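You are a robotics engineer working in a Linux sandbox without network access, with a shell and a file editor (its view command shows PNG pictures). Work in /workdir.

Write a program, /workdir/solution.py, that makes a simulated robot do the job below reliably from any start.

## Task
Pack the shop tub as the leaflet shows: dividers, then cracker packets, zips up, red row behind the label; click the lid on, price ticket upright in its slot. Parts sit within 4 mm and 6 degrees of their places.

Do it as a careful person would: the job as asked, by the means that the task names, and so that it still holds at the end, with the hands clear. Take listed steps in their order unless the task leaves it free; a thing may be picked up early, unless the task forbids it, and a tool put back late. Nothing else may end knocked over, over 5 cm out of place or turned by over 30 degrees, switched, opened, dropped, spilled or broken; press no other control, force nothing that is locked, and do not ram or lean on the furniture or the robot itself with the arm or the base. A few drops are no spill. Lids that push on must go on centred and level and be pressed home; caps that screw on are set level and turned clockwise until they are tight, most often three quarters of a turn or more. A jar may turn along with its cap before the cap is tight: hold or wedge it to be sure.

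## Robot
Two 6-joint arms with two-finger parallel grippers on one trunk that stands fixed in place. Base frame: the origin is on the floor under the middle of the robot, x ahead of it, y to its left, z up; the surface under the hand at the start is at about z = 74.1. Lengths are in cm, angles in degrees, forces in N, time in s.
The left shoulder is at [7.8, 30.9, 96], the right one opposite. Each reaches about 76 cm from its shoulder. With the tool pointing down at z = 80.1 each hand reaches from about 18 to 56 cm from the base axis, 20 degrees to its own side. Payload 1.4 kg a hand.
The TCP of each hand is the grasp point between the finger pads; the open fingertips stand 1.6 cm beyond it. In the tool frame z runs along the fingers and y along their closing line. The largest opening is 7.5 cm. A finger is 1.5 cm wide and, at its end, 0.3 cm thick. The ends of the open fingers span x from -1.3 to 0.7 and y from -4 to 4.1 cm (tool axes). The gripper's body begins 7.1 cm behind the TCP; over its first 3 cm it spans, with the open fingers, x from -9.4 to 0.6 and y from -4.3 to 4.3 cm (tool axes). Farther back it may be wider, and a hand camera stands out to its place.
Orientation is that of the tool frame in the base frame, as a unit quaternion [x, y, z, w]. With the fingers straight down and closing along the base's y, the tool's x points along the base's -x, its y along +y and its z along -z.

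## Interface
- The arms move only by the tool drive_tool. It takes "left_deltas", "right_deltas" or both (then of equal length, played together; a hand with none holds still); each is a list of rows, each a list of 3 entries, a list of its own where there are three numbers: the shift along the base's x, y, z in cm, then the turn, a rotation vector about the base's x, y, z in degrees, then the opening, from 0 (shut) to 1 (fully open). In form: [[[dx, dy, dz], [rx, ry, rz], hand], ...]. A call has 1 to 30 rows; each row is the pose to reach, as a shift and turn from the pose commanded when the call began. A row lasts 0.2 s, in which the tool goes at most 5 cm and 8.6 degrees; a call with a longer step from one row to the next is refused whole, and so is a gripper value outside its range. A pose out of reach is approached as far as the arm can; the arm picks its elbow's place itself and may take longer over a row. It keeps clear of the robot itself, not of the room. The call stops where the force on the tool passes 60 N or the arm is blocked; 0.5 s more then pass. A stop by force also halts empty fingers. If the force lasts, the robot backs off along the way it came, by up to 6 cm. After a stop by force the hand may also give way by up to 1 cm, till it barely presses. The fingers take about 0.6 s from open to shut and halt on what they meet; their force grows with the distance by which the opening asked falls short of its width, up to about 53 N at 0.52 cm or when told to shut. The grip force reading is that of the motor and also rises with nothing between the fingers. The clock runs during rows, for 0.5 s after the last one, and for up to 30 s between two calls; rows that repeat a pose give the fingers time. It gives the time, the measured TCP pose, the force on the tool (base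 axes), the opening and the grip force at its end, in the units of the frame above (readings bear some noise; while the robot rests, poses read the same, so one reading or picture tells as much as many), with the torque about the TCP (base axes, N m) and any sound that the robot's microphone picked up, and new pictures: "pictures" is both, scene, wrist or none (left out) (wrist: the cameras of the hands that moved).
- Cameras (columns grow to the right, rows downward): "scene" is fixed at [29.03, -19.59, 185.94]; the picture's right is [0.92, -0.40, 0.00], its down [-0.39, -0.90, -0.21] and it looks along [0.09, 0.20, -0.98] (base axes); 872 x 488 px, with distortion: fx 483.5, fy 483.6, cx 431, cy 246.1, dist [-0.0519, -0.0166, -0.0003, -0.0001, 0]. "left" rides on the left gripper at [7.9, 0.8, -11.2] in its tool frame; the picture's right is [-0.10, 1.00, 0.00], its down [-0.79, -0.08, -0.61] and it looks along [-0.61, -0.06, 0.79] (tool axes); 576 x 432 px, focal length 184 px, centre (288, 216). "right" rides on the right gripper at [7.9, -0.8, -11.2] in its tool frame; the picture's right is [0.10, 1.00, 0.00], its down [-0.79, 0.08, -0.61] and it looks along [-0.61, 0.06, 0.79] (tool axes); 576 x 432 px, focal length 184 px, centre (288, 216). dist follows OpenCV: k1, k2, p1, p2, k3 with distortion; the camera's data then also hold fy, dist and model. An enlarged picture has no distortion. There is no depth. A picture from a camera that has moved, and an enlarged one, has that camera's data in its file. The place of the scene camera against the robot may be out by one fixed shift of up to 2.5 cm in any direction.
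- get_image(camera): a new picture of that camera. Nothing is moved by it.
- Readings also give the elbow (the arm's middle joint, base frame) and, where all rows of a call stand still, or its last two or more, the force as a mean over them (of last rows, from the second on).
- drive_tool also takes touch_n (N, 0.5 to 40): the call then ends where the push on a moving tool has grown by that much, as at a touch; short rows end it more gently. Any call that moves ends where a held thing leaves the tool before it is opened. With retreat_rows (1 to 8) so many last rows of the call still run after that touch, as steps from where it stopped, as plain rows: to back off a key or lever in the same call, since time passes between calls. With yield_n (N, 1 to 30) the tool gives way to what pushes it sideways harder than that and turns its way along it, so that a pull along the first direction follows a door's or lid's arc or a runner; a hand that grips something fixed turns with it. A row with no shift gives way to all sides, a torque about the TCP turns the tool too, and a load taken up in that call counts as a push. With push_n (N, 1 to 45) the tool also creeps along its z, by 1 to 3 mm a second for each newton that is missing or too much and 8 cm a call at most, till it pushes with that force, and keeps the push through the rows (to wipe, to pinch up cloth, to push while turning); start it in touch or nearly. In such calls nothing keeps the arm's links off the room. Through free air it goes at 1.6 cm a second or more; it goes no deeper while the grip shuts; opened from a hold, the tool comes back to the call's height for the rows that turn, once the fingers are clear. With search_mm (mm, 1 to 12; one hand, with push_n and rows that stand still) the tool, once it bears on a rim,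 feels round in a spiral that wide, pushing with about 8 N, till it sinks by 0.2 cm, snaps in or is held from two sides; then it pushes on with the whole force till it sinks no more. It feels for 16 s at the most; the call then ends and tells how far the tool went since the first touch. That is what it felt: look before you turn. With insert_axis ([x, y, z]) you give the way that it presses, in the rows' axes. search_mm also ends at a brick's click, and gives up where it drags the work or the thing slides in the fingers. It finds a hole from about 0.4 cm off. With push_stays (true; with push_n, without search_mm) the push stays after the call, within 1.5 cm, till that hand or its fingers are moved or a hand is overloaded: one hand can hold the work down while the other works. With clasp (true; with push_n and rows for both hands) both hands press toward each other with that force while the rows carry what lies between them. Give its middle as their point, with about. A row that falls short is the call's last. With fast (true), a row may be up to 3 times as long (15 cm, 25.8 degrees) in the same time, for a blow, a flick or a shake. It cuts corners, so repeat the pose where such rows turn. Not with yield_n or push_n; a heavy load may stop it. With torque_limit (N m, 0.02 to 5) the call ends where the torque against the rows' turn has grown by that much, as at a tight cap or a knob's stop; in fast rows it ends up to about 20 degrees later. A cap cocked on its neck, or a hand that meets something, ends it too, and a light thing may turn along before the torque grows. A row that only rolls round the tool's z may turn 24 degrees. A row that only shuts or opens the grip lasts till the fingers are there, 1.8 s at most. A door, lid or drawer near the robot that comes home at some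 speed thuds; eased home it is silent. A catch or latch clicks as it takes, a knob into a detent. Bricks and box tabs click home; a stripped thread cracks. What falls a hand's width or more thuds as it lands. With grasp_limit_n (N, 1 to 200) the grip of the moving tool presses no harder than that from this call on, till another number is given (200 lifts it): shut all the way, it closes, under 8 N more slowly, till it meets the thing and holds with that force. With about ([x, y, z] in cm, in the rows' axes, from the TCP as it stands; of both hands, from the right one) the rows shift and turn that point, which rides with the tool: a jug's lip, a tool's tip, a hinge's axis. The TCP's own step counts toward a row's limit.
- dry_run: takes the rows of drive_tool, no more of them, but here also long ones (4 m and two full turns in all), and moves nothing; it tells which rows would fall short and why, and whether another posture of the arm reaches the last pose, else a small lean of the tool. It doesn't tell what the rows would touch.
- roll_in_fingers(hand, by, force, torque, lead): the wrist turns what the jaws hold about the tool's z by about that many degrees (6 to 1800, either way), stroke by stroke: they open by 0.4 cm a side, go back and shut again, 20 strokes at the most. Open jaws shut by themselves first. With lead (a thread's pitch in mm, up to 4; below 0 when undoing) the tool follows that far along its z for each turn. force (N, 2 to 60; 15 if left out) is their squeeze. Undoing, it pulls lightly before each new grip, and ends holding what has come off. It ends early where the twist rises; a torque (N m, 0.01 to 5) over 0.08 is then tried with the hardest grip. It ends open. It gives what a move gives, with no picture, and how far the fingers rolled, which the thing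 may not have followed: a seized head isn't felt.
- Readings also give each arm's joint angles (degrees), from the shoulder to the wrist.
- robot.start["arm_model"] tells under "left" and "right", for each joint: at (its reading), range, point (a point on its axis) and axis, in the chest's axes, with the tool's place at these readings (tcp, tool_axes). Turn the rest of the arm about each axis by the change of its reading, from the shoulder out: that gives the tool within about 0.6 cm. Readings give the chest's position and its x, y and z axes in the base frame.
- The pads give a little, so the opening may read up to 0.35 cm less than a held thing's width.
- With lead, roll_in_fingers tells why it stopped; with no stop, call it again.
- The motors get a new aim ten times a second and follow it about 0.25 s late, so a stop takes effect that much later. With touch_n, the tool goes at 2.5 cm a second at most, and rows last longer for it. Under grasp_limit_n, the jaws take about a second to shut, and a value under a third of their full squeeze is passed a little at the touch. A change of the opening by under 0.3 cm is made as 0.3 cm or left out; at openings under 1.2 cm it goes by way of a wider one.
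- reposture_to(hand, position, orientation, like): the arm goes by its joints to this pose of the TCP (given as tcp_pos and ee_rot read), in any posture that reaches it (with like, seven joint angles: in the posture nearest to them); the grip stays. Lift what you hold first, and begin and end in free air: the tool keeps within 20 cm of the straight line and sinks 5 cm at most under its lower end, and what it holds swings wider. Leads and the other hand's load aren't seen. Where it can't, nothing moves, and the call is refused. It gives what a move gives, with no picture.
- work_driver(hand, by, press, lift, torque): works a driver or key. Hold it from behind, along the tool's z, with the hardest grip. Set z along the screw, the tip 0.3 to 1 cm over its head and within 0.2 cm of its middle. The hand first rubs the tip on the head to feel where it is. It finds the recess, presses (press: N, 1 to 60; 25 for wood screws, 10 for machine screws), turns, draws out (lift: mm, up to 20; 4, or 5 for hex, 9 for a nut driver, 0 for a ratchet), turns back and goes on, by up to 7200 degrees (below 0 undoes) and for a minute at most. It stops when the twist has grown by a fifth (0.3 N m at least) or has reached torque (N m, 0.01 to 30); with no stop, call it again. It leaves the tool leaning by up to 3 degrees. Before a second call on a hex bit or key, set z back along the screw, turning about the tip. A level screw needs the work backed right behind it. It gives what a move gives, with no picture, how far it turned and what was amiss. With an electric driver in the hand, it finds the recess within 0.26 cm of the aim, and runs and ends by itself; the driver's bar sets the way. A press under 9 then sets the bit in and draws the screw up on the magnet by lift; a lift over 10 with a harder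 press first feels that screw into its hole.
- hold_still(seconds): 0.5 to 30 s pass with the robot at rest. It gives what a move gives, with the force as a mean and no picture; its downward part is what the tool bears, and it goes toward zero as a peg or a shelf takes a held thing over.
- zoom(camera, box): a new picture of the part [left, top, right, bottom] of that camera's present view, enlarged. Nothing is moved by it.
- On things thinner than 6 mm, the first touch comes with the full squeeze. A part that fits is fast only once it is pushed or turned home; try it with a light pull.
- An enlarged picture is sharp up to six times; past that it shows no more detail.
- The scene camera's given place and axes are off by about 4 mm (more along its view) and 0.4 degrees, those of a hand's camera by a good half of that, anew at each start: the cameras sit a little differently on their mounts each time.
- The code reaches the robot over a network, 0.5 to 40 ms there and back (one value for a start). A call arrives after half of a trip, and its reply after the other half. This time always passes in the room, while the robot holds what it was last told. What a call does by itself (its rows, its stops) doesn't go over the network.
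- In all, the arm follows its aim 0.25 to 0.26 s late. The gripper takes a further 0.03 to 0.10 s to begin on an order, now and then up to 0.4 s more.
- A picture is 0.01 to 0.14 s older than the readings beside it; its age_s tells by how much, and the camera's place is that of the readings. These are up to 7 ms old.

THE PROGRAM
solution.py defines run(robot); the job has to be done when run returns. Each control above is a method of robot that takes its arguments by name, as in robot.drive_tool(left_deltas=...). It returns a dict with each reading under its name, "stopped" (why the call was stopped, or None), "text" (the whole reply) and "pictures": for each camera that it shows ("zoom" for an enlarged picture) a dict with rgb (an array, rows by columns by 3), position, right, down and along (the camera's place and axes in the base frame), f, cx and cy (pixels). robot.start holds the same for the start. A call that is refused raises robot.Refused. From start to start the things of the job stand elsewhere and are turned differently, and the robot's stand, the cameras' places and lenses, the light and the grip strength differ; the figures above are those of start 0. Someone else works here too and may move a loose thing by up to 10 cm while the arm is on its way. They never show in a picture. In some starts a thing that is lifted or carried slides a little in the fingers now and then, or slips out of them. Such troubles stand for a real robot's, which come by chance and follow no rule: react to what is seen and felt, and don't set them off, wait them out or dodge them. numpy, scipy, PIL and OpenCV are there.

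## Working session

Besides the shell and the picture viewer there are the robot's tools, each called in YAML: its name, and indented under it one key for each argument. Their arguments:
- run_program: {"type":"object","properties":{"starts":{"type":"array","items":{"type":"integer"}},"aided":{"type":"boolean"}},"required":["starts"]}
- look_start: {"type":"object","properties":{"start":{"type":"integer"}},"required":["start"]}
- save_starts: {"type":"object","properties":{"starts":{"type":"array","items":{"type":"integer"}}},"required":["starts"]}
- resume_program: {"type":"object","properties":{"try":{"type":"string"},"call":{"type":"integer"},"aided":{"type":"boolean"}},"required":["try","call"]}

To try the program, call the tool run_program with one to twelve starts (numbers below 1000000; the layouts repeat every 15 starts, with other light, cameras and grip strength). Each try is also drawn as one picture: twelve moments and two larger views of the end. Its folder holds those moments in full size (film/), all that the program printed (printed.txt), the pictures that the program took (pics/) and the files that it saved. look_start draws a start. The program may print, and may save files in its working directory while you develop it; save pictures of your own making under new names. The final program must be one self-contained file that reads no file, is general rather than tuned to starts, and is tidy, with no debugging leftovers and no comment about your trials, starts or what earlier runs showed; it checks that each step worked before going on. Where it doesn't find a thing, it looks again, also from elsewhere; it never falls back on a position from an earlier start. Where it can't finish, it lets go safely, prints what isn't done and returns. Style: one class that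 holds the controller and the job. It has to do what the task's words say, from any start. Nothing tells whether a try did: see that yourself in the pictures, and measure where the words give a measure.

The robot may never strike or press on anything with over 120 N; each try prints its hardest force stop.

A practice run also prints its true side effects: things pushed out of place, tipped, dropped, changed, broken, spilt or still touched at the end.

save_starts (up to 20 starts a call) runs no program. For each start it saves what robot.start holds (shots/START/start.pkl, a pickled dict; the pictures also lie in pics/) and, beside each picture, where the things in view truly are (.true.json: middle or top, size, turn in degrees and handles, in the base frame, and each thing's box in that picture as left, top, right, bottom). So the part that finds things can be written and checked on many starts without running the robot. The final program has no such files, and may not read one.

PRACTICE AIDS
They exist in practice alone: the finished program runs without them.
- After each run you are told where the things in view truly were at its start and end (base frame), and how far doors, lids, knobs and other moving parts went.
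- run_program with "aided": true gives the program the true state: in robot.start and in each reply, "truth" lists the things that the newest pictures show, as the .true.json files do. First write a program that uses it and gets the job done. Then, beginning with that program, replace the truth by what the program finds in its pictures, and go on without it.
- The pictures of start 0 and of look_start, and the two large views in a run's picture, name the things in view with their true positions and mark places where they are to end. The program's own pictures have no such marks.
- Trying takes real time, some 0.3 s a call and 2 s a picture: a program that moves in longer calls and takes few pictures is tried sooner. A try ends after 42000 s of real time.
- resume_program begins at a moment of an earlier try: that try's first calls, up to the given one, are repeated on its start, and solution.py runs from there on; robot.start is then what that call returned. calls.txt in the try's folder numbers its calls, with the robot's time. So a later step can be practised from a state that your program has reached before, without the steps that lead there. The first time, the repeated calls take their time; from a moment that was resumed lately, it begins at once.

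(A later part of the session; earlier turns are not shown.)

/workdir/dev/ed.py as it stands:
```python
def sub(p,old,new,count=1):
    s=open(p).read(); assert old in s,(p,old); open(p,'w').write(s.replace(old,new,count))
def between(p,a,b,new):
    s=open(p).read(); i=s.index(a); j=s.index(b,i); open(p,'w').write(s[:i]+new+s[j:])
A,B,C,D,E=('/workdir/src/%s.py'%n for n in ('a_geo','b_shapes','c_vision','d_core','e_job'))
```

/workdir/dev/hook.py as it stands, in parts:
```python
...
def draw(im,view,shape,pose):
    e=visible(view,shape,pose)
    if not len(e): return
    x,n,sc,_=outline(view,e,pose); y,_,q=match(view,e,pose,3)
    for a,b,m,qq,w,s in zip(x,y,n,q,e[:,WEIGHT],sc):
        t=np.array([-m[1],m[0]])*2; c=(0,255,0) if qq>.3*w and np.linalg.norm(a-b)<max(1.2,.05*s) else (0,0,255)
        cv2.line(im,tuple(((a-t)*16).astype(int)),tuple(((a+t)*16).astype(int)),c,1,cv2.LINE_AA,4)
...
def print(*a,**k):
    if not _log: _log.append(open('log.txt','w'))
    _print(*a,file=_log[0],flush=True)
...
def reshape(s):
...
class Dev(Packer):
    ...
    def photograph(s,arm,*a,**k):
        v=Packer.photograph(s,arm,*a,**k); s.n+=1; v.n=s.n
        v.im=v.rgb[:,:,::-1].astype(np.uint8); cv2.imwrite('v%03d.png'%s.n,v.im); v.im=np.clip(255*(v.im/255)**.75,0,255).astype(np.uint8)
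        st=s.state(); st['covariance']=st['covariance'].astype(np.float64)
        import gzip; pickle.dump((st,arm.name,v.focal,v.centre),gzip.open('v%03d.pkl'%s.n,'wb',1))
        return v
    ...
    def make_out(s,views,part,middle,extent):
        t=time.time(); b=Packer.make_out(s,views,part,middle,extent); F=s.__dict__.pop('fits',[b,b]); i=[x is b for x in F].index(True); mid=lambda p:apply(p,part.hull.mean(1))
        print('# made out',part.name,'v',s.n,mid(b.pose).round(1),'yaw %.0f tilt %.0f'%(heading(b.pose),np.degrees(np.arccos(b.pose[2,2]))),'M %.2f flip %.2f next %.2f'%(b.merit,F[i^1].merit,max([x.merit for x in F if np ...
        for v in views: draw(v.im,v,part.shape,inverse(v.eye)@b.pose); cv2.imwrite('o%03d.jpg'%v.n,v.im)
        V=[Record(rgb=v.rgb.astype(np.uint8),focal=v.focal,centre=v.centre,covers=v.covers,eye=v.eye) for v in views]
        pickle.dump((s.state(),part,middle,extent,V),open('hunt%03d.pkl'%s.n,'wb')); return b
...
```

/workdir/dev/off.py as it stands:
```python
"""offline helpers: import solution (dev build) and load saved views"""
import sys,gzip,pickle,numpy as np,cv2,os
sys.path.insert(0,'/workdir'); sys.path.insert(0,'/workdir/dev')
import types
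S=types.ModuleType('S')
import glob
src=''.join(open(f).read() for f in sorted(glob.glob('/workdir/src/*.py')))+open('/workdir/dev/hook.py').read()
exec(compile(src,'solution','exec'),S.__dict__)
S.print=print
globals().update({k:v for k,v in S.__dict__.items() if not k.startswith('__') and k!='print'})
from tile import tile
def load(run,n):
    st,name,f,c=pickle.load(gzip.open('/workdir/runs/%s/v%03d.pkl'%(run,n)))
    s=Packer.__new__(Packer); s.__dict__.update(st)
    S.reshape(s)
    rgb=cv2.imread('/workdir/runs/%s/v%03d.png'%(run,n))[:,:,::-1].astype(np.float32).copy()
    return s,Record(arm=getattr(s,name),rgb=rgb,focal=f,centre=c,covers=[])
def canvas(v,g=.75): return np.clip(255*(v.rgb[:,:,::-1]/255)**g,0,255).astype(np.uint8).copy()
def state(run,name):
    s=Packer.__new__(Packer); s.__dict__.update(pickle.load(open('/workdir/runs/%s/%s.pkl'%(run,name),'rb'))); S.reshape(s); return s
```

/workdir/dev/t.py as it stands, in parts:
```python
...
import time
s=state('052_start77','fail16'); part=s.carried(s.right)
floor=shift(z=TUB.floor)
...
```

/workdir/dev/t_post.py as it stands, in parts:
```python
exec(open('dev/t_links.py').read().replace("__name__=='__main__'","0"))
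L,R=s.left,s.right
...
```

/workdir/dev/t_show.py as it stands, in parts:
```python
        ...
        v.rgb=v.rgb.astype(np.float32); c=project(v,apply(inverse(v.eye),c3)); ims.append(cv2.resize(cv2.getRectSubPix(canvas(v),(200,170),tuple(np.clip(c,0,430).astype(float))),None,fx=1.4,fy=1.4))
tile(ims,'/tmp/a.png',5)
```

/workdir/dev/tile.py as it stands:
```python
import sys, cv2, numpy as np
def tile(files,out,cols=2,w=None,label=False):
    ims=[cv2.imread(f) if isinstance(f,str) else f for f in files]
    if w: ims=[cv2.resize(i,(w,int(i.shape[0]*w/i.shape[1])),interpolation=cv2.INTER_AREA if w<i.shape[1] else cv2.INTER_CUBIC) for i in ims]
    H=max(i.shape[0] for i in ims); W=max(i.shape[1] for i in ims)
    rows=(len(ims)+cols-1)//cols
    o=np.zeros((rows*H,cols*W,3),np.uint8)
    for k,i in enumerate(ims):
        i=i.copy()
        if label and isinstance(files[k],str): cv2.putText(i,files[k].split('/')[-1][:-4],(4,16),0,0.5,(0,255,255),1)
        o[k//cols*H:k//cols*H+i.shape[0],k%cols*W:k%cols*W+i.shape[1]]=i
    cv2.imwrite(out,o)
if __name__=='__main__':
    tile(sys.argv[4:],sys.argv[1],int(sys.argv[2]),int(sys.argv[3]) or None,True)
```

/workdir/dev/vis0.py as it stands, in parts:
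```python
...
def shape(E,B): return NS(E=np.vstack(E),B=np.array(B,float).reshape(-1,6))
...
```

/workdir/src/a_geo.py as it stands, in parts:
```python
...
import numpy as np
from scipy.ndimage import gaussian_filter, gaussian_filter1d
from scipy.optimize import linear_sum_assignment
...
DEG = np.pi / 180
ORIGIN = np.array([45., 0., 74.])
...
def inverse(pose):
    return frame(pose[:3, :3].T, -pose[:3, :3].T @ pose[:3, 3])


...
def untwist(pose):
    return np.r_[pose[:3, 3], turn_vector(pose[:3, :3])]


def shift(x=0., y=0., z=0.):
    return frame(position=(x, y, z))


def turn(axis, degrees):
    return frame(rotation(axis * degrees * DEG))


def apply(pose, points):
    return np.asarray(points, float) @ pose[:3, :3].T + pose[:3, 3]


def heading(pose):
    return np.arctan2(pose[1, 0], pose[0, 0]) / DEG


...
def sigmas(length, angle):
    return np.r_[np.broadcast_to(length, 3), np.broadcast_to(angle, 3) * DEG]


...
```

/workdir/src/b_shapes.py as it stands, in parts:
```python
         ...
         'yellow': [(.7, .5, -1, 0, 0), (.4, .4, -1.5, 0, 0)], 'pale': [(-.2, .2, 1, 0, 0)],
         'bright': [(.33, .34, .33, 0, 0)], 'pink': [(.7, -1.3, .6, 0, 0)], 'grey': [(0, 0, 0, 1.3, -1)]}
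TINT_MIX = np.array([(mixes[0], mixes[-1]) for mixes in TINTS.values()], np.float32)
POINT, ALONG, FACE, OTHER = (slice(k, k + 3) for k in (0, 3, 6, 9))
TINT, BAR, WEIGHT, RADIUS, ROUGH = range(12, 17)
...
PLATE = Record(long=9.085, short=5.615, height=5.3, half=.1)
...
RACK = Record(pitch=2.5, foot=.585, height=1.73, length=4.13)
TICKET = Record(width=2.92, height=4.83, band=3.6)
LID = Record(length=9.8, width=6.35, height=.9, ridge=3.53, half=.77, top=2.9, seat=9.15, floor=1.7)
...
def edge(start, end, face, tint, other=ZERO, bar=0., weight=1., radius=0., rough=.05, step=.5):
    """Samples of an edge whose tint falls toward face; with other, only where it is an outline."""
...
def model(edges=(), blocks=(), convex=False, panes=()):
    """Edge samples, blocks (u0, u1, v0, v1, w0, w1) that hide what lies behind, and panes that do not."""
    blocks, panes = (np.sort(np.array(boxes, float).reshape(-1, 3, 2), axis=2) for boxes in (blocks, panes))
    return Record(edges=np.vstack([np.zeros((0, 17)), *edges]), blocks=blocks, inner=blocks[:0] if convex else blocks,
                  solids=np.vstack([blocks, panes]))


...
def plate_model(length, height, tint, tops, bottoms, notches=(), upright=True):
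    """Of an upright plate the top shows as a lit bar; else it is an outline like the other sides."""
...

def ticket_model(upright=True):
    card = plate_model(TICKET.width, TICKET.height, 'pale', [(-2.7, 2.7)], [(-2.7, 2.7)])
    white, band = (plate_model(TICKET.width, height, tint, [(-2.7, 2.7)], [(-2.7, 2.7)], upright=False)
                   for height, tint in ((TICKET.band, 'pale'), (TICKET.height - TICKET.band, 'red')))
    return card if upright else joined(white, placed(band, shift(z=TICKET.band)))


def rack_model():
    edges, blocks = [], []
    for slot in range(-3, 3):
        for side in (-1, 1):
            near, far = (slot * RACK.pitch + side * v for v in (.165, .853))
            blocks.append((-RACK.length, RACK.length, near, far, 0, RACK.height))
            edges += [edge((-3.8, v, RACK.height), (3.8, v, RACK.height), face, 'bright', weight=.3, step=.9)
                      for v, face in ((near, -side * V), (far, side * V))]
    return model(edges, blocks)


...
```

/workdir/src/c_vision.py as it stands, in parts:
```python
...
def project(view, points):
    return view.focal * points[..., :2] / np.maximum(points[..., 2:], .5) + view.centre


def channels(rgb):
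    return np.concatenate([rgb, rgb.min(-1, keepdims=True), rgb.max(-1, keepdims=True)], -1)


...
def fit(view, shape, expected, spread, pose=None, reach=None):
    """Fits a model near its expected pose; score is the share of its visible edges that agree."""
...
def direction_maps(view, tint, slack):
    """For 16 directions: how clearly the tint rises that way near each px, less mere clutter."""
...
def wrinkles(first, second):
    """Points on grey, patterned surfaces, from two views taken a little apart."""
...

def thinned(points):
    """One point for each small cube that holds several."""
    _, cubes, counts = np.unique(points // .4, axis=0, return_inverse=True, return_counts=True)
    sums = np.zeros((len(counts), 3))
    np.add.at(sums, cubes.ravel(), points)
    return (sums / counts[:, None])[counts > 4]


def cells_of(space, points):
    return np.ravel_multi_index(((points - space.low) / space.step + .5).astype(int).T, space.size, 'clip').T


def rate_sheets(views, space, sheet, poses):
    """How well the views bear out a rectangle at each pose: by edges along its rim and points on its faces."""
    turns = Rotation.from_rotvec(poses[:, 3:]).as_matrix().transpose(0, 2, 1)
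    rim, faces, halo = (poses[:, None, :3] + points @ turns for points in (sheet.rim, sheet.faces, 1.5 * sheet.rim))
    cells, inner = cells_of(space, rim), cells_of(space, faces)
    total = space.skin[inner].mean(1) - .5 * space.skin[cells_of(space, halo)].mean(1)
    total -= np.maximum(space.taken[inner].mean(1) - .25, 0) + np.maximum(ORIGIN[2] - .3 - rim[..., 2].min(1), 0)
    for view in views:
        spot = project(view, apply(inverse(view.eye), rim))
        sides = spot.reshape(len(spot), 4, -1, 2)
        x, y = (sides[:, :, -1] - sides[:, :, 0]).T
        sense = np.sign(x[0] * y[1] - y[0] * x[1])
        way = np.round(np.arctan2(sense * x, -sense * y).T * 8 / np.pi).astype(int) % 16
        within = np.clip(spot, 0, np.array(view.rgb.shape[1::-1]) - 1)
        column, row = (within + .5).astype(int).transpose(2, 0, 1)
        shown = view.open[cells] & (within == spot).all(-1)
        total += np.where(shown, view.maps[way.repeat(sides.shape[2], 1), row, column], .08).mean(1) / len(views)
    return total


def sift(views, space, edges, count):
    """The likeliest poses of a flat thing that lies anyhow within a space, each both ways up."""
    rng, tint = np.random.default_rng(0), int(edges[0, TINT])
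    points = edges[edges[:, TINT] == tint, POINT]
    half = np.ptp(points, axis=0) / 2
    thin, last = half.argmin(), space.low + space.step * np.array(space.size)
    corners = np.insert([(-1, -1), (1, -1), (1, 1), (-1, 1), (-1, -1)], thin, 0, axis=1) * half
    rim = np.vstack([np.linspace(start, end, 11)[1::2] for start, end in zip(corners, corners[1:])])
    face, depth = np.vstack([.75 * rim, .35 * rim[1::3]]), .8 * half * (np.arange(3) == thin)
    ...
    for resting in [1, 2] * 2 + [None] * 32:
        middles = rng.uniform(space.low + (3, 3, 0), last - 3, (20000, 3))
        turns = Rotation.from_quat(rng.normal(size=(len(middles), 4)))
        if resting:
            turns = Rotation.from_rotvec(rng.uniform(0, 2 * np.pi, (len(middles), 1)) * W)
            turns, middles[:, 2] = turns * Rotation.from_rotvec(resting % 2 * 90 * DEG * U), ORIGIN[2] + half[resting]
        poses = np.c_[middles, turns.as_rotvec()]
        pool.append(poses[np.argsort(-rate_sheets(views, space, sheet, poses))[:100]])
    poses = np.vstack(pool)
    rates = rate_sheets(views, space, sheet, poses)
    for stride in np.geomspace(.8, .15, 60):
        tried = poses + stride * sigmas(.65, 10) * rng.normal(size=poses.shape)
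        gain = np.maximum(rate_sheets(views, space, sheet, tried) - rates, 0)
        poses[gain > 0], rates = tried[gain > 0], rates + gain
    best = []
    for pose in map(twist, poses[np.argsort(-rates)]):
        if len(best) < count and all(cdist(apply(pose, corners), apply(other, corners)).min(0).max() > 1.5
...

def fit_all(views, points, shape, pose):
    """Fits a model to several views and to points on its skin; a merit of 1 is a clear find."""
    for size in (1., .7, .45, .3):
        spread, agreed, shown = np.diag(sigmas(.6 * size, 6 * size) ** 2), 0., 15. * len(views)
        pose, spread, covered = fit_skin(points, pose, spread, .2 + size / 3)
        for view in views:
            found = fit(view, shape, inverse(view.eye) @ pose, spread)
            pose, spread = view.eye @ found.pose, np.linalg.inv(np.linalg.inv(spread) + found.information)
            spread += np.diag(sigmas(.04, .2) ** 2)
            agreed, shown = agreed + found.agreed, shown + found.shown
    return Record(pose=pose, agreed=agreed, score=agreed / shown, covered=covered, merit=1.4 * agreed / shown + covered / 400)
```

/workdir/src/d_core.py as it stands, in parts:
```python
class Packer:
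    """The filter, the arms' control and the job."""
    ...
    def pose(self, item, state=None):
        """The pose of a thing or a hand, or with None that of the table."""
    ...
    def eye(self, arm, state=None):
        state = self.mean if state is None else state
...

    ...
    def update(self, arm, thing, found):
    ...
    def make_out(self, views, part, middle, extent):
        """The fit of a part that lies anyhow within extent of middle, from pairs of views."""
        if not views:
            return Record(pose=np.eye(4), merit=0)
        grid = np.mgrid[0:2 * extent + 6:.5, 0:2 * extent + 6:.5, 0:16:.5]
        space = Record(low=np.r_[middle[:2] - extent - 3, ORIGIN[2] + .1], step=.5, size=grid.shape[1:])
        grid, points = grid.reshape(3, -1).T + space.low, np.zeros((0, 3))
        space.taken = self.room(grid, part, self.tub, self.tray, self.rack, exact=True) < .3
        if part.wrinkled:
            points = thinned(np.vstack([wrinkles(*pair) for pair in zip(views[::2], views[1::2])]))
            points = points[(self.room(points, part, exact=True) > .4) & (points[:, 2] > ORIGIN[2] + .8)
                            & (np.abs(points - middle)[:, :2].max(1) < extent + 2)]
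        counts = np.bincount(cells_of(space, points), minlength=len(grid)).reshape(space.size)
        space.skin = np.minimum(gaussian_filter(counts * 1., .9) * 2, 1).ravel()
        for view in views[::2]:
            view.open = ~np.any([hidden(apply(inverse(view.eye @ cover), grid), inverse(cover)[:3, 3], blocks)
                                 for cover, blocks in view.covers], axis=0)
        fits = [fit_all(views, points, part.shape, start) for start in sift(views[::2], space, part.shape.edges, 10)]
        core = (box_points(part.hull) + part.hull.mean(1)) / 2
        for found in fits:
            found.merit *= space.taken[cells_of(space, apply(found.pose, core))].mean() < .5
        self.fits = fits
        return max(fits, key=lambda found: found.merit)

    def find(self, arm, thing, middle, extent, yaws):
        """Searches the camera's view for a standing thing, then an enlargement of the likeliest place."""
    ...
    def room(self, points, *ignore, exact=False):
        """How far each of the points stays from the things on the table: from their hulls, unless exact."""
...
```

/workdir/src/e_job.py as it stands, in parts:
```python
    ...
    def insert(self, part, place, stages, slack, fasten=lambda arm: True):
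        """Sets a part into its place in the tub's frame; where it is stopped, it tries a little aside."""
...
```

```bash
cd /workdir && python3 - <<'EOF'
import sys; sys.path.insert(0,'dev')
from ed import *
sub(B,"""'pink': [(.7, -1.3, .6, 0, 0)], 'grey': [(0, 0, 0, 1.3, -1)]}""","""'pink': [(.7, -1.3, .6, 0, 0)], 'grey': [(0, 0, 0, 1.3, -1)],
         'scarlet': [(.6, -1, 0, 0, 0), (.4, 0, -1, 0, 0)]}""")
sub(B,"((TICKET.band, 'pale'), (TICKET.height - TICKET.band, 'red'))","((TICKET.band, 'grey'), (TICKET.height - TICKET.band, 'scarlet'))")
EOF
cat > dev/t_h2.py <<'EOF'
import sys,time; sys.path.insert(0,'/workdir/dev')
from off import *
def loadhunt(a):
    run,n=a.split(':'); st,part,middle,extent,views=pickle.load(open('/workdir/runs/%s/hunt%03d.pkl'%(run if '_' in run else '052_start'+run,int(n)),'rb'))
    s=Packer.__new__(Packer); s.__dict__.update(st); reshape(s)
    for v in views: v.rgb=v.rgb.astype(np.float32)
    return s,part,middle,extent,views
def one(a):
    s,part,middle,extent,views=loadhunt(a)
    t=time.time(); b=s.make_out(views,part,middle,extent); mid=lambda p:apply(p,part.hull.mean(1)); i=[x is b for x in s.fits].index(True)
    print(a,part.name[:8],'%.0fs'%(time.time()-t),mid(b.pose).round(1),'yaw %.0f tilt %.0f'%(heading(b.pose),np.degrees(np.arccos(b.pose[2,2]))),'n %.0f sc %.2f M %.2f'%(b.agreed,b.score,b.merit),'rank',i,'flip %.2f'%s.fits[i^1].merit,
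       'next %.2f'%max([x.merit for x in s.fits if np.linalg.norm(mid(x.pose)-mid(b.pose))>2],default=0),flush=True)
    row=[]
    for v in views[::2]:
        im=canvas(v); c=project(v,apply(inverse(v.eye),mid(b.pose))); draw(im,v,part.shape,inverse(v.eye)@b.pose); row.append(cv2.getRectSubPix(im,(200,170),tuple(c.astype(float))))
    cv2.putText(row[0],a[-6:],(3,18),0,.6,(0,255,255),2); return row+[row[0]*0]*(4-len(row))
if __name__=='__main__':
    from multiprocessing import Pool
    cv2.setNumThreads(1)
    tile(sum(Pool(2).map(one,sys.argv[1:],1),[]),'/tmp/a.png',8)
EOF
OMP_NUM_THREADS=1 python3 dev/t_h2.py 66:379 66:387 71:312 71:320 71:328 65:848 68:1202 75:721
```

```text
66:387 ticket 16s [41.4  3.9 83.9] yaw -71 tilt 86 n 238 sc 0.51 M 0.71 rank 0 flip 0.40 next 0.42
66:379 ticket 20s [39.9  3.5 84.2] yaw 109 tilt 95 n 252 sc 0.55 M 0.77 rank 3 flip 0.73 next 0.52
71:312 ticket 19s [41.1  2.7 84.1] yaw 92 tilt 95 n 289 sc 0.58 M 0.81 rank 0 flip 0.53 next 0.42
71:320 ticket 20s [40.8  2.7 84.1] yaw 93 tilt 92 n 277 sc 0.53 M 0.74 rank 1 flip 0.59 next 0.38
71:328 ticket 17s [40.9  2.7 84. ] yaw 93 tilt 92 n 195 sc 0.39 M 0.55 rank 0 flip 0.37 next 0.36
65:848 ticket 20s [37.  -0.7 86.7] yaw -90 tilt 170 n 155 sc 0.51 M 0.72 rank 1 flip 0.69 next 0.46
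68:1202 ticket 20s [30.8 -2.3 75.2] yaw 94 tilt 153 n 199 sc 0.40 M 0.56 rank 1 flip 0.41 next 0.52
75:721 ticket 20s [44.5 31.3 78.2] yaw 125 tilt 95 n 187 sc 0.42 M 0.59 rank 7 flip 0.58 next 0.56
```

View /tmp/a.png

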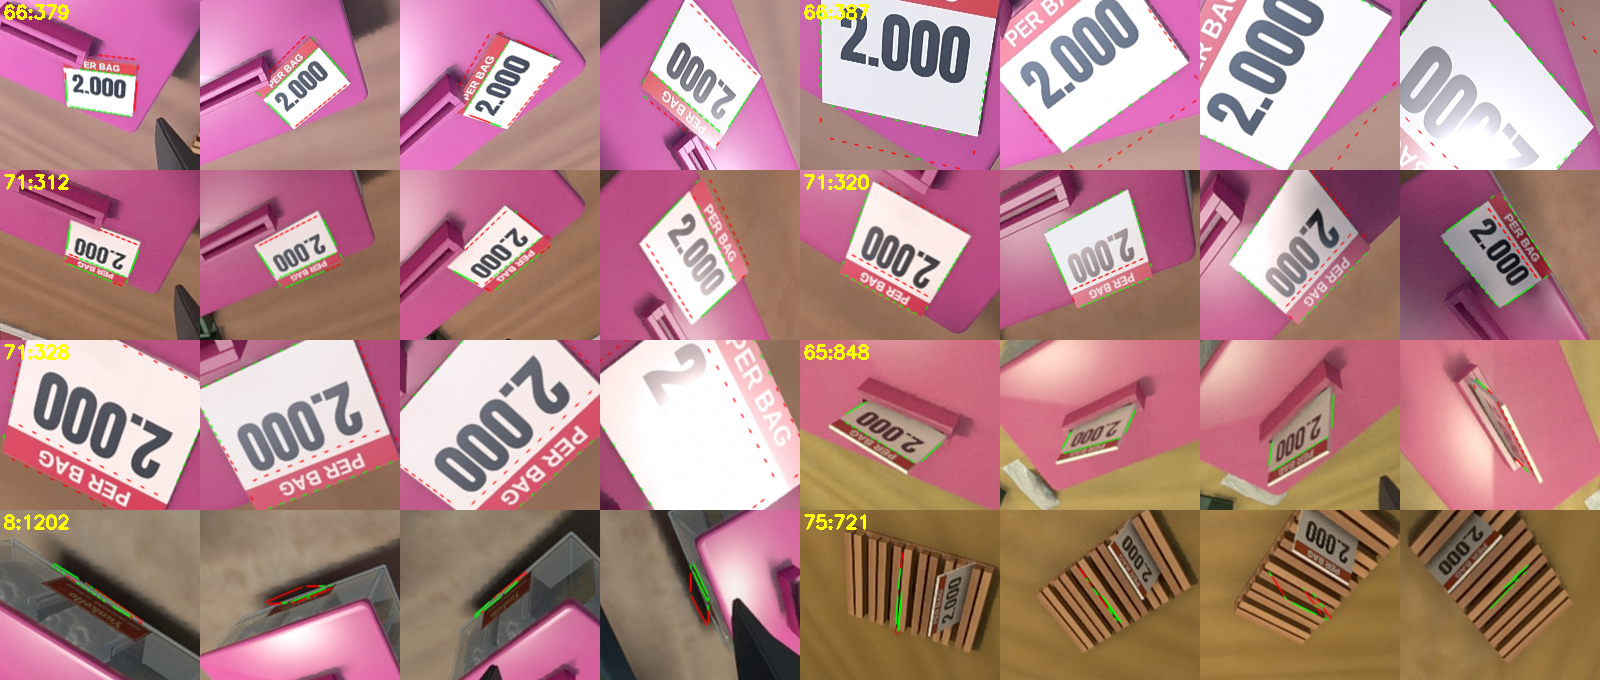

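```bash
cd /workdir && cat > dev/t.py <<'EOF'
from t_h2 import *
s,part,middle,extent,views=loadhunt('71:328'); b=s.make_out(views,part,middle,extent); ims=[]
w,u=np.mgrid[5.5:-.5:-.02,-3.5:3.5:.02]
for v in views[:6:2]:
    P=inverse(v.eye)@b.pose; side=np.sign(inverse(P)[1,3])
    sp=project(v,apply(P,np.c_[u.ravel(),np.full(u.size,.1*side),w.ravel()])).reshape(*u.shape,2).astype(np.float32)
    im=cv2.remap(canvas(v),sp,None,cv2.INTER_LINEAR)
    for k in range(0,6): cv2.line(im,(0,int((5.5-k)*50)),(30,int((5.5-k)*50)),(0,255,255),1)
    for k in range(-3,4): cv2.line(im,(int((3.5+k)*50),270),(int((3.5+k)*50),300),(0,255,255),1)
    ims.append(im); g=im[:,:,1].astype(float)
    col=g[:,33:42].mean(1); d=np.gradient(col); print('w edges',[(round(w[i,0],2),int(d[i])) for i in range(2,len(d)-2) if abs(d[i])>5 and abs(d[i])==abs(d[i-2:i+3]).max()])
    row=g[230:260].mean(0); d=np.gradient(row); print('u edges',[(round(u[0,i],2),int(d[i])) for i in range(2,len(d)-2) if abs(d[i])>8 and abs(d[i])==abs(d[i-2:i+3]).max()])
tile(ims,'/tmp/a.png',3)
EOF
cd dev; python3 t.py | sed 's/np.float64//g'
```

```text
w edges [((4.72), -10), ((3.76), 47), ((-0.14), -49), ((-0.36), -9), ((-0.42), 15)]
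u edges [((-2.84), 46), ((2.94), -62)]
w edges [((3.84), 36), ((-0.06), -49), ((-0.44), -21)]
u edges [((-2.94), 34), ((2.86), -54)]
w edges [((4.82), -7), ((3.86), 40), ((-0.08), -58), ((-0.36), -16), ((-0.42), 22)]
u edges [((-2.98), 40), ((2.84), -60)]
```

View /tmp/a.png

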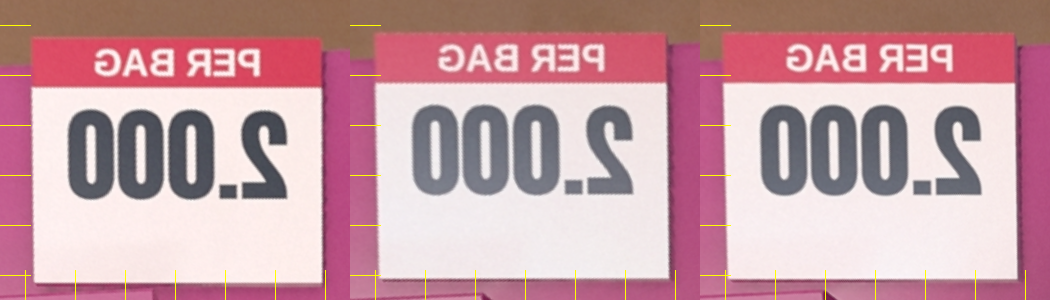

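```bash
cd /workdir && python3 - <<'EOF'
import sys; sys.path.insert(0,'dev')
from ed import *
sub(B,"band=3.6)","band=3.87)")
between(B,"def ticket_model","def rack_model",'''def ticket_model(upright=True):
    """Where it lies anyhow, its red band and its price tell which way up it is."""
    width, height, band = TICKET.width, TICKET.height, TICKET.band
    card = plate_model(width, height, 'pale', [(-2.7, 2.7)], [(-2.7, 2.7)])
    edges = [plate_model(width, band, 'grey', [], [(-2.7, 2.7)]).edges]
    for v in (-PLATE.half, PLATE.half):
        edges += [edge((-u, v, w), (u, v, w), face, tint, rough=.08) for u, w, face, tint in
                  ((2.7, height, W, 'scarlet'), (2.7, band, W, 'grey'), (2.1, 3.36, -W, 'bright'), (2.1, 1.7, W, 'bright'))]
    return card if upright else model(edges, card.blocks)


''')
sub(C,"spread += np.diag(sigmas(.04, .2) ** 2)","spread += np.diag(sigmas(.07, .25) ** 2)")
EOF
OMP_NUM_THREADS=1 python3 dev/t_h2.py 66:379 66:387 71:312 71:328 65:848 68:1202 75:721 67:74; grep -A400 "=== STEP 21" runs/052_start68/log.txt | grep "made out" | head -3
```

```text
66:387 ticket 19s [40.3  3.5 83.9] yaw 108 tilt 90 n 386 sc 0.68 M 0.96 rank 0 flip 0.00 next 0.31
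66:379 ticket 21s [40.1  3.5 84.1] yaw 108 tilt 90 n 498 sc 0.73 M 1.03 rank 0 flip 0.69 next 0.43
71:312 ticket 21s [40.8  2.7 84.1] yaw 93 tilt 91 n 500 sc 0.80 M 1.12 rank 5 flip 0.27 next 0.41
71:328 ticket 19s [40.9  2.5 83.9] yaw -87 tilt 89 n 401 sc 0.67 M 0.93 rank 7 flip 0.35 next 0.39
65:848 ticket 21s [37.  -0.9 87.8] yaw -90 tilt 11 n 428 sc 0.65 M 0.91 rank 8 flip 0.51 next 0.49
68:1202 ticket 20s [30.7 -2.5 75.4] yaw 88 tilt 155 n 227 sc 0.36 M 0.51 rank 18 flip 0.47 next 0.50
67:74 long div 20s [42.8  9.6 76.5] yaw 91 tilt 28 n 427 sc 0.57 M 0.80 rank 2 flip 0.71 next 0.63
75:721 ticket 20s [45.4 30.6 78.1] yaw 121 tilt 99 n 240 sc 0.39 M 0.55 rank 6 flip 0.45 next 0.54
# made out ticket v 1188 [ 55.2 -10.6  77.7] yaw -117 tilt 104 M 0.44 flip 0.33 next 0.41 18s
# made out ticket v 1194 [ 55.9 -11.4  77.1] yaw -160 tilt 125 M 0.46 flip 0.36 next 0.38 15s
# made out ticket v 1202 [30.8 -2.6 75.2] yaw 94 tilt 153 M 0.53 flip 0.34 next 0.39 18s
```

View /tmp/a.png

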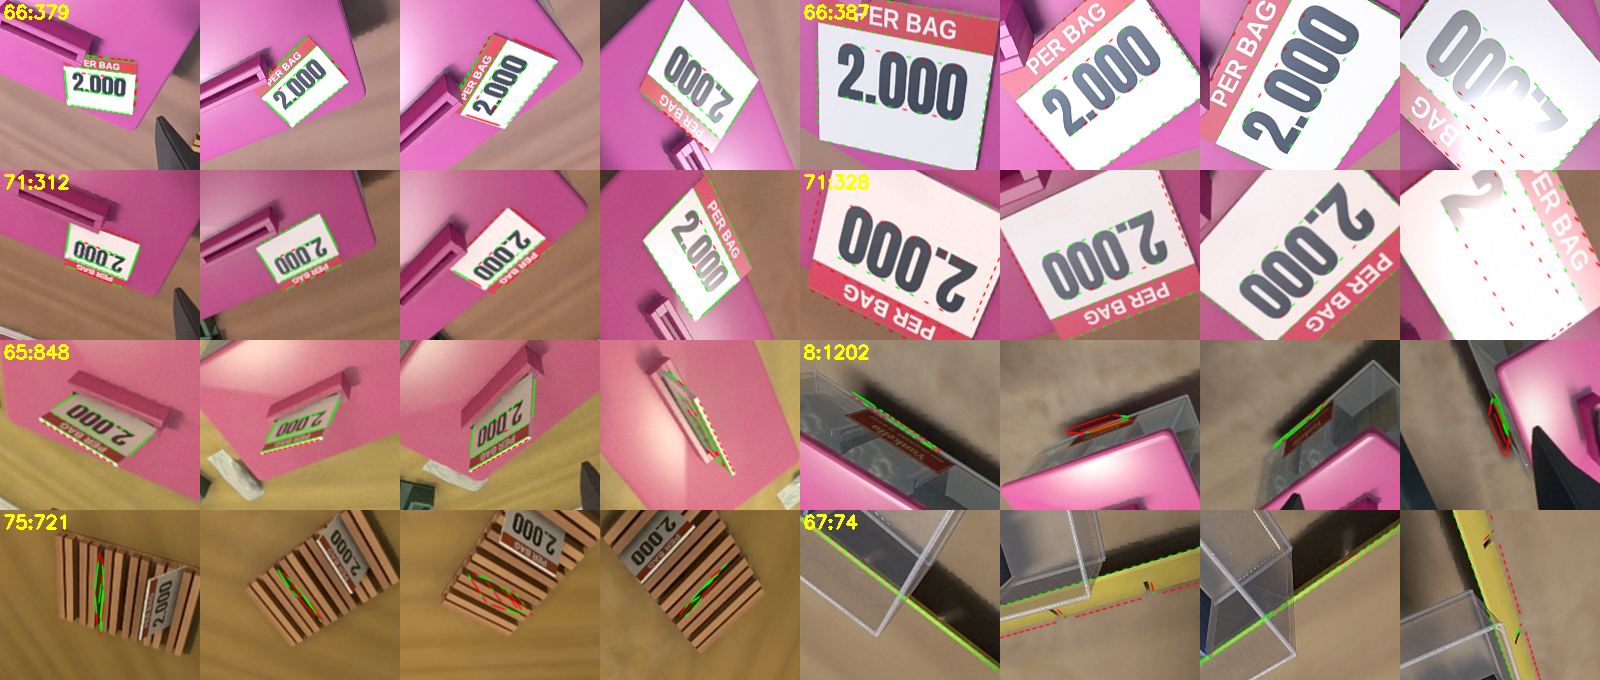

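```bash
cd /workdir && cat > dev/t.py <<'EOF'
from t_h2 import *
import off
ims=[]
for a in ('75:721','68:1188','65:848'):
    s,part,middle,extent,views=loadhunt(a)
    points = thinned(np.vstack([wrinkles(*pair) for pair in zip(views[::2], views[1::2])]))
    points = points[(s.room(points, part, exact=True) > .4) & (points[:, 2] > ORIGIN[2] + .8)& (np.abs(points - middle)[:, :2].max(1) < extent + 2)]
    print(a,len(points),np.median(points,0) if len(points) else '',middle)
    for v in views[::2]:
        im=canvas(v)
        for x in project(v,apply(inverse(v.eye),points)): cv2.circle(im,tuple(x.astype(int)),2,(0,255,0),-1)
        ims.append(cv2.resize(im,(400,300),interpolation=cv2.INTER_AREA))
tile(ims,'/tmp/a.png',4)
EOF
cd dev; python3 t.py
```

```text
75:721 0  [41.66 30.42 77.  ]
68:1188 44 [31.31 -1.8  84.79] [36.97 -1.85 77.  ]
65:848 5 [30.13 -1.84 83.  ] [36.97 -0.84 77.  ]
```

View /tmp/a.png

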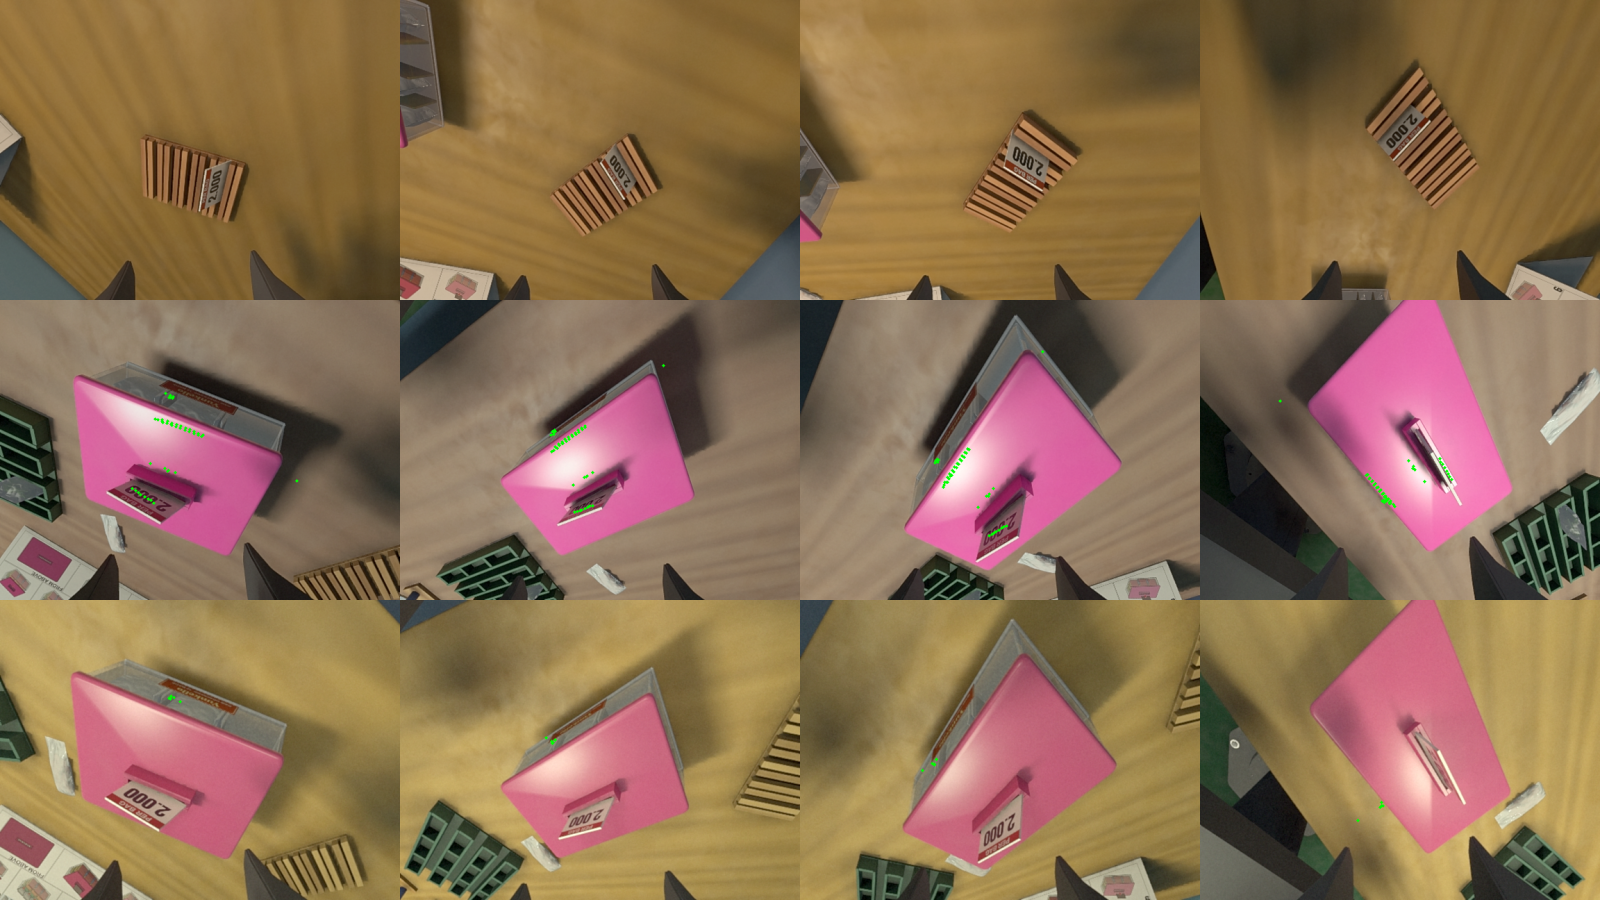

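```bash
cd /workdir && python3 - <<'EOF'
import sys; sys.path.insert(0,'dev')
from ed import *
between(C,"def sift(","    poses = np.vstack(pool)",'''def scatter(rng, space, half, last):
    """Batches of poses in a space: on the table's top, under the last known pose, and anyhow."""
    size, far = (20000, 3), space.low + space.step * np.array(space.size)
    for batch in range(40):
        middles = rng.uniform(space.low + (3, 3, 0), far - 3, size)
        turns = Rotation.from_quat(rng.normal(size=(len(middles), 4)))
        if batch < 4:
            turns = Rotation.from_rotvec(rng.uniform(0, 2 * np.pi, size) * W)
            turns, middles[:, 2] = turns * Rotation.from_rotvec(batch % 2 * 90 * DEG * U), ORIGIN[2] + half[2 - batch % 2]
        elif batch < 8:
            turns = Rotation.from_rotvec(rng.normal(0, 12 * DEG, size)) * Rotation.from_matrix(last[:3, :3])
            middles[:, :2] = rng.normal(last[:3, 3], 1.2, size)[:, :2]
        yield np.c_[middles, turns.as_rotvec()]


def sift(views, space, edges, last, count):
    """The likeliest poses of a flat thing that has fallen from the last known one, each both ways up."""
    rng, tint = np.random.default_rng(0), int(edges[0, TINT])
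    points = edges[edges[:, TINT] == tint, POINT]
    half = np.ptp(points, axis=0) / 2
    thin, last = half.argmin(), last @ shift(*points.max(0) - half)
    corners = np.insert([(-1, -1), (1, -1), (1, 1), (-1, 1), (-1, -1)], thin, 0, axis=1) * half
    rim = np.vstack([np.linspace(start, end, 11)[1::2] for start, end in zip(corners, corners[1:])])
    face, depth = np.vstack([.75 * rim, .35 * rim[1::3]]), .8 * half * (np.arange(3) == thin)
    sheet = Record(rim=rim, faces=np.vstack([face + depth, face - depth]), last=apply(last, rim))
    for view in views:
        view.maps = direction_maps(view, tint, int(np.clip(.45 * view.focal / (view.eye[2, 3] - ORIGIN[2]), 2, 9)))
    pool = [poses[np.argsort(-rate_sheets(views, space, sheet, poses))[:100]]
            for poses in scatter(rng, space, half, last)]
''')
sub(C,"    for view in views:\n        spot = project(view, apply(inverse(view.eye), rim))","    total += .12 * np.exp(-np.square(rim - sheet.last)[..., :2].mean((1, 2)) / 5)\n    for view in views:\n        spot = project(view, apply(inverse(view.eye), rim))")
sub(D,"        fits = [fit_all(views, points, part.shape, start) for start in sift(views[::2], space, part.shape.edges, 10)]\n","        starts = sift(views[::2], space, part.shape.edges, part.source, 14)\n        fits = [fit_all(views, points, part.shape, start) for start in starts]\n")
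sub(D,"0:16:.5]","0:19:.5]")
EOF
OMP_NUM_THREADS=1 python3 dev/t_h2.py 66:379 71:312 65:848 68:1188 75:721 67:66 55:112 57:110 75:540 77:283
```

```text
71:312 ticket 25s [40.8  2.7 84.1] yaw -87 tilt 91 n 498 sc 0.80 M 1.12 rank 1 flip 0.69 next 0.40
66:379 ticket 27s [40.1  3.5 84.1] yaw -72 tilt 90 n 499 sc 0.73 M 1.03 rank 3 flip 0.73 next 0.44
65:848 ticket 25s [36.9 -0.9 87.8] yaw 90 tilt 11 n 428 sc 0.65 M 0.91 rank 2 flip 0.68 next 0.44
68:1188 ticket 26s [36.8 -1.9 87.8] yaw 91 tilt 13 n 408 sc 0.61 M 0.86 rank 4 flip 0.44 next 0.37
75:721 ticket 24s [45.2 31.1 76.3] yaw -139 tilt 145 n 217 sc 0.47 M 0.66 rank 12 flip 0.49 next 0.60
67:66 long div 28s [42.8  9.3 76.6] yaw -89 tilt 29 n 422 sc 0.57 M 0.80 rank 1 flip 0.62 next 0.56
55:112 red pack 29s [40.9 -0.7 82. ] yaw -179 tilt 90 n 500 sc 0.69 M 2.03 rank 11 flip 1.35 next 0.00
57:110 red pack 29s [53.6 -8.5 81.1] yaw 90 tilt 33 n 345 sc 0.61 M 1.64 rank 0 flip 0.00 next 0.00
75:540 green pa 29s [38.9  4.5 79. ] yaw 90 tilt 2 n 129 sc 0.35 M 0.79 rank 0 flip 0.63 next 0.71
77:283 white pa 30s [ 45.9 -29.5  79.5] yaw 62 tilt 70 n 498 sc 0.78 M 2.08 rank 13 flip 1.55 next 0.00
```

```bash
cd /workdir && cat > dev/t.py <<'EOF'
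from t_h2 import *
import off
cap={}; R0=S.rate_sheets
def R(views,space,sheet,poses):
    r=R0(views,space,sheet,poses); cap.update(a=(views,space,sheet),best=max(r.max(),cap.get('best',-9)),last=(poses,r)); return r
S.rate_sheets=R
ims=[]
for a,mid,yaw in (('75:721',(40.2,33.6,77.5),-127),('67:74',(42.7,9.3,76.5),-89)):
    s,part,middle,extent,views=loadhunt(a); cap.clear(); b=s.make_out(views,part,middle,extent)
    rng=np.random.default_rng(0); F=[]
    for k in range(24):
        st=shift(*rng.normal(mid,.4))@turn(W,yaw)@turn(V if 'tick' in part.name else U,rng.choice([-25,25]))@shift(*-part.hull.mean(1))
        F.append(fit_all(views,np.zeros((0,3)),part.shape,st))
    f=max(F,key=lambda f:f.merit); print(a,b.merit,sorted(round(f.merit,2) for f in F)[-8:],apply(f.pose,part.hull.mean(1)),np.degrees(np.arccos(f.pose[2,2])))
    c=untwist(f.pose@shift(z=1.7 if 'tick' in part.name else 2.65)); P=c+rng.normal(size=(500,6))*sigmas(.1,2)
    print('rate true',R0(*cap['a'],P).max(),'best',cap['best'],np.percentile(cap['last'][1],[50,90,99]))
    for v in views[::2]:
        im=canvas(v); c=project(v,apply(inverse(v.eye),apply(f.pose,part.hull.mean(1)))); draw(im,v,part.shape,inverse(v.eye)@f.pose); ims.append(cv2.getRectSubPix(im,(300,220),tuple(c.astype(float))))
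tile(ims,'/tmp/a.png',4)
EOF
cd dev; python3 t.py | sed 's/np.float64//g'
```

```text
75:721 0.6593852317167652 [(0.46), (0.46), (0.49), (0.49), (0.5), (0.5), (0.51), (0.52)] [41.17 33.65 76.83] 20.289073170427297
rate true 0.38303514070256073 best 0.845115489655676 [0.6  0.78 0.82]
67:74 0.7971649267704034 [(0.7), (0.7), (0.75), (0.75), (0.75), (0.75), (0.75), (0.82)] [42.82  9.58 76.51] 28.416997416624596
rate true 0.6613263891505087 best 0.6379033188712891 [0.28 0.46 0.56]
```

View /tmp/a.png

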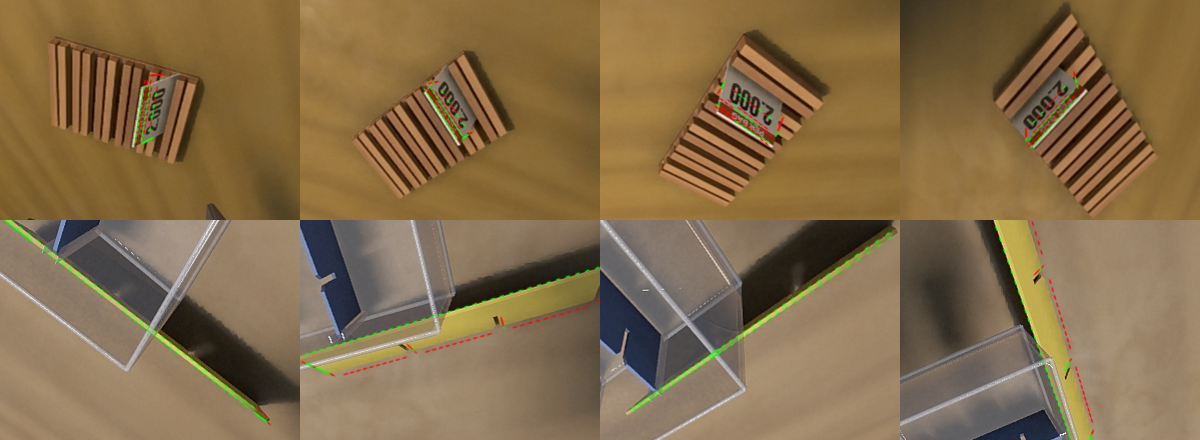

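```bash
cd /workdir && python3 - <<'EOF'
import sys; sys.path.insert(0,'dev')
from ed import *
sub(B,"(.4, 0, -1, 0, 0)]}","(.4, 0, -1, 0, 0)], 'white': [(0, 0, 0, 1.1, -.6)]}")
sub(B,"plate_model(width, band, 'grey'","plate_model(width, band, 'white'")
sub(B,"(2.7, band, W, 'grey')","(2.7, band, W, 'white')")
between(C,"def fit_all","        spread, agreed, shown",'''def fit_all(views, points, shape, pose):
    """Fits a model to points on its skin and to views, the fullest first; a merit of 1 is a clear find."""
    def fullness(view):
        return np.linalg.det(np.cov(project(view, apply(inverse(view.eye) @ pose, shape.edges[:, POINT])).T))

    for size in (1., .7, .45, .3):
''')
sub(C,"        for view in views:\n            found = fit(view, shape, inverse","        for view in sorted(views, key=fullness, reverse=True):\n            found = fit(view, shape, inverse")
EOF
OMP_NUM_THREADS=1 python3 dev/t_h2.py 66:379 66:387 71:312 71:328 65:848 68:1188 75:721 67:66 67:74 55:112 57:110 75:540 75:548 77:283
```

```text
66:387 ticket 23s [40.3  3.5 83.7] yaw 108 tilt 90 n 342 sc 0.66 M 0.92 rank 0 flip 0.57 next 0.47
66:379 ticket 25s [40.3  3.4 84.1] yaw 108 tilt 90 n 479 sc 0.70 M 0.99 rank 1 flip 0.70 next 0.42
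71:312 ticket 27s [40.9  2.6 84.1] yaw -87 tilt 91 n 500 sc 0.80 M 1.12 rank 1 flip 0.69 next 0.45
71:328 ticket 26s [40.9  2.6 83.8] yaw 93 tilt 89 n 353 sc 0.66 M 0.93 rank 0 flip 0.55 next 0.32
65:848 ticket 27s [36.9 -0.9 87.8] yaw 90 tilt 11 n 419 sc 0.64 M 0.89 rank 2 flip 0.62 next 0.44
68:1188 ticket 27s [36.9 -1.8 87.7] yaw 91 tilt 14 n 330 sc 0.51 M 0.71 rank 20 flip 0.42 next 0.39
75:721 ticket 25s [45.4 30.5 77.6] yaw -129 tilt 158 n 240 sc 0.43 M 0.60 rank 23 flip 0.24 next 0.49
67:66 long div 27s [42.6  9.4 76.5] yaw 91 tilt 25 n 568 sc 0.78 M 1.09 rank 3 flip 1.03 next 0.57
67:74 long div 24s [42.7  9.4 76.5] yaw -89 tilt 25 n 572 sc 0.77 M 1.08 rank 0 flip 0.54 next 0.62
55:112 red pack 28s [40.9 -0.6 82. ] yaw -179 tilt 90 n 511 sc 0.68 M 2.01 rank 11 flip 1.25 next 0.00
57:110 red pack 30s [53.6 -8.5 81.1] yaw 90 tilt 33 n 350 sc 0.62 M 1.65 rank 0 flip 0.00 next 0.90
75:540 green pa 30s [38.9  4.5 78.7] yaw 90 tilt 1 n 191 sc 0.57 M 1.09 rank 0 flip 0.61 next 0.67
75:548 green pa 27s [39.   4.5 78.7] yaw 90 tilt 1 n 195 sc 0.57 M 1.15 rank 0 flip 0.57 next 0.66
77:283 white pa 29s [ 45.9 -29.5  79.5] yaw -118 tilt 69 n 504 sc 0.79 M 2.08 rank 0 flip 1.79 next 0.00
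```

```bash
cd /workdir && python3 - <<'EOF'
import sys; sys.path.insert(0,'dev')
from ed import *
between(C,"def thinned(","def thinned(",'''def tinted(view, tint, points):
    """For each point, from 0 to 1, how much more of a tint the view shows there than elsewhere."""
    plane = cv2.GaussianBlur(channels(view.rgb) @ TINT_MIX[tint, 0], (0, 0), 2.)
    spots = project(view, apply(inverse(view.eye), points))
    return np.clip(map_coordinates(plane - np.median(plane), spots.T[::-1], order=0) / 50, 0, 1)


''')
sub(A,"gaussian_filter, gaussian_filter1d","gaussian_filter, gaussian_filter1d, map_coordinates")
between(D,"        counts = np.bincount(cells_of","        for view in views[::2]:\n            view.open",'''            counts = np.bincount(cells_of(space, points), minlength=len(grid)).reshape(space.size)
            space.skin = np.minimum(gaussian_filter(counts * 1., .9) * 2, 1).ravel()
        else:
            space.skin = np.mean([tinted(view, int(part.shape.edges[0, TINT]), grid) for view in views], 0) ** 2 * .7
''')
EOF
OMP_NUM_THREADS=1 python3 dev/t_h2.py 66:379 71:312 65:848 68:1188 75:721 67:66 67:74; grep -h "made out lid" runs/052_start{65,66,68,71,75}/log.txt | awk 'NR%4==1' | cut -c1-100| head -8
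```

```text
71:312 ticket 25s [40.9  2.6 84.1] yaw -87 tilt 91 n 500 sc 0.80 M 1.12 rank 1 flip 0.57 next 0.35
66:379 ticket 27s [40.3  3.4 84.1] yaw -72 tilt 90 n 479 sc 0.70 M 0.99 rank 0 flip 0.70 next 0.34
65:848 ticket 26s [36.9 -0.9 87.8] yaw 90 tilt 11 n 419 sc 0.64 M 0.89 rank 0 flip 0.70 next 0.38
68:1188 ticket 26s [ 55.  -11.2  76.4] yaw 12 tilt 163 n 191 sc 0.31 M 0.44 rank 21 flip 0.30 next 0.32
75:721 ticket 27s [40.3 34.2 76. ] yaw -128 tilt 156 n 302 sc 0.67 M 0.93 rank 7 flip 0.84 next 0.57
67:66 long div 30s [42.6  9.4 76.5] yaw 91 tilt 25 n 567 sc 0.78 M 1.09 rank 4 flip 0.65 next 0.79
67:74 long div 27s [42.7  9.4 76.5] yaw -89 tilt 25 n 572 sc 0.77 M 1.08 rank 1 flip 0.99 next 0.66
# made out lid v 758 [63.5 16.2 76.3] yaw 99 tilt 8 M 1.17 flip 1.17 next 1.17 20s
# made out lid v 786 [59.7 21.5 76.2] yaw 91 tilt 8 M 1.19 flip 1.19 next 1.19 18s
# made out lid v 815 [59.3 23.  74.2] yaw 93 tilt 172 M 1.18 flip 1.17 next 1.18 21s
# made out lid v 346 [37.6 -2.1 85. ] yaw 89 tilt 4 M 0.89 flip 0.89 next 0.63 70s
# made out lid v 1132 [63.2 27.3 75.4] yaw -73 tilt 2 M 1.10 flip 1.09 next 0.27 18s
# made out lid v 1160 [62.8 28.2 75.3] yaw 106 tilt 1 M 0.99 flip 0.99 next 0.99 18s
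# made out lid v 686 [61.5 28.5 75.4] yaw -68 tilt 1 M 1.12 flip 1.12 next 1.12 23s
```

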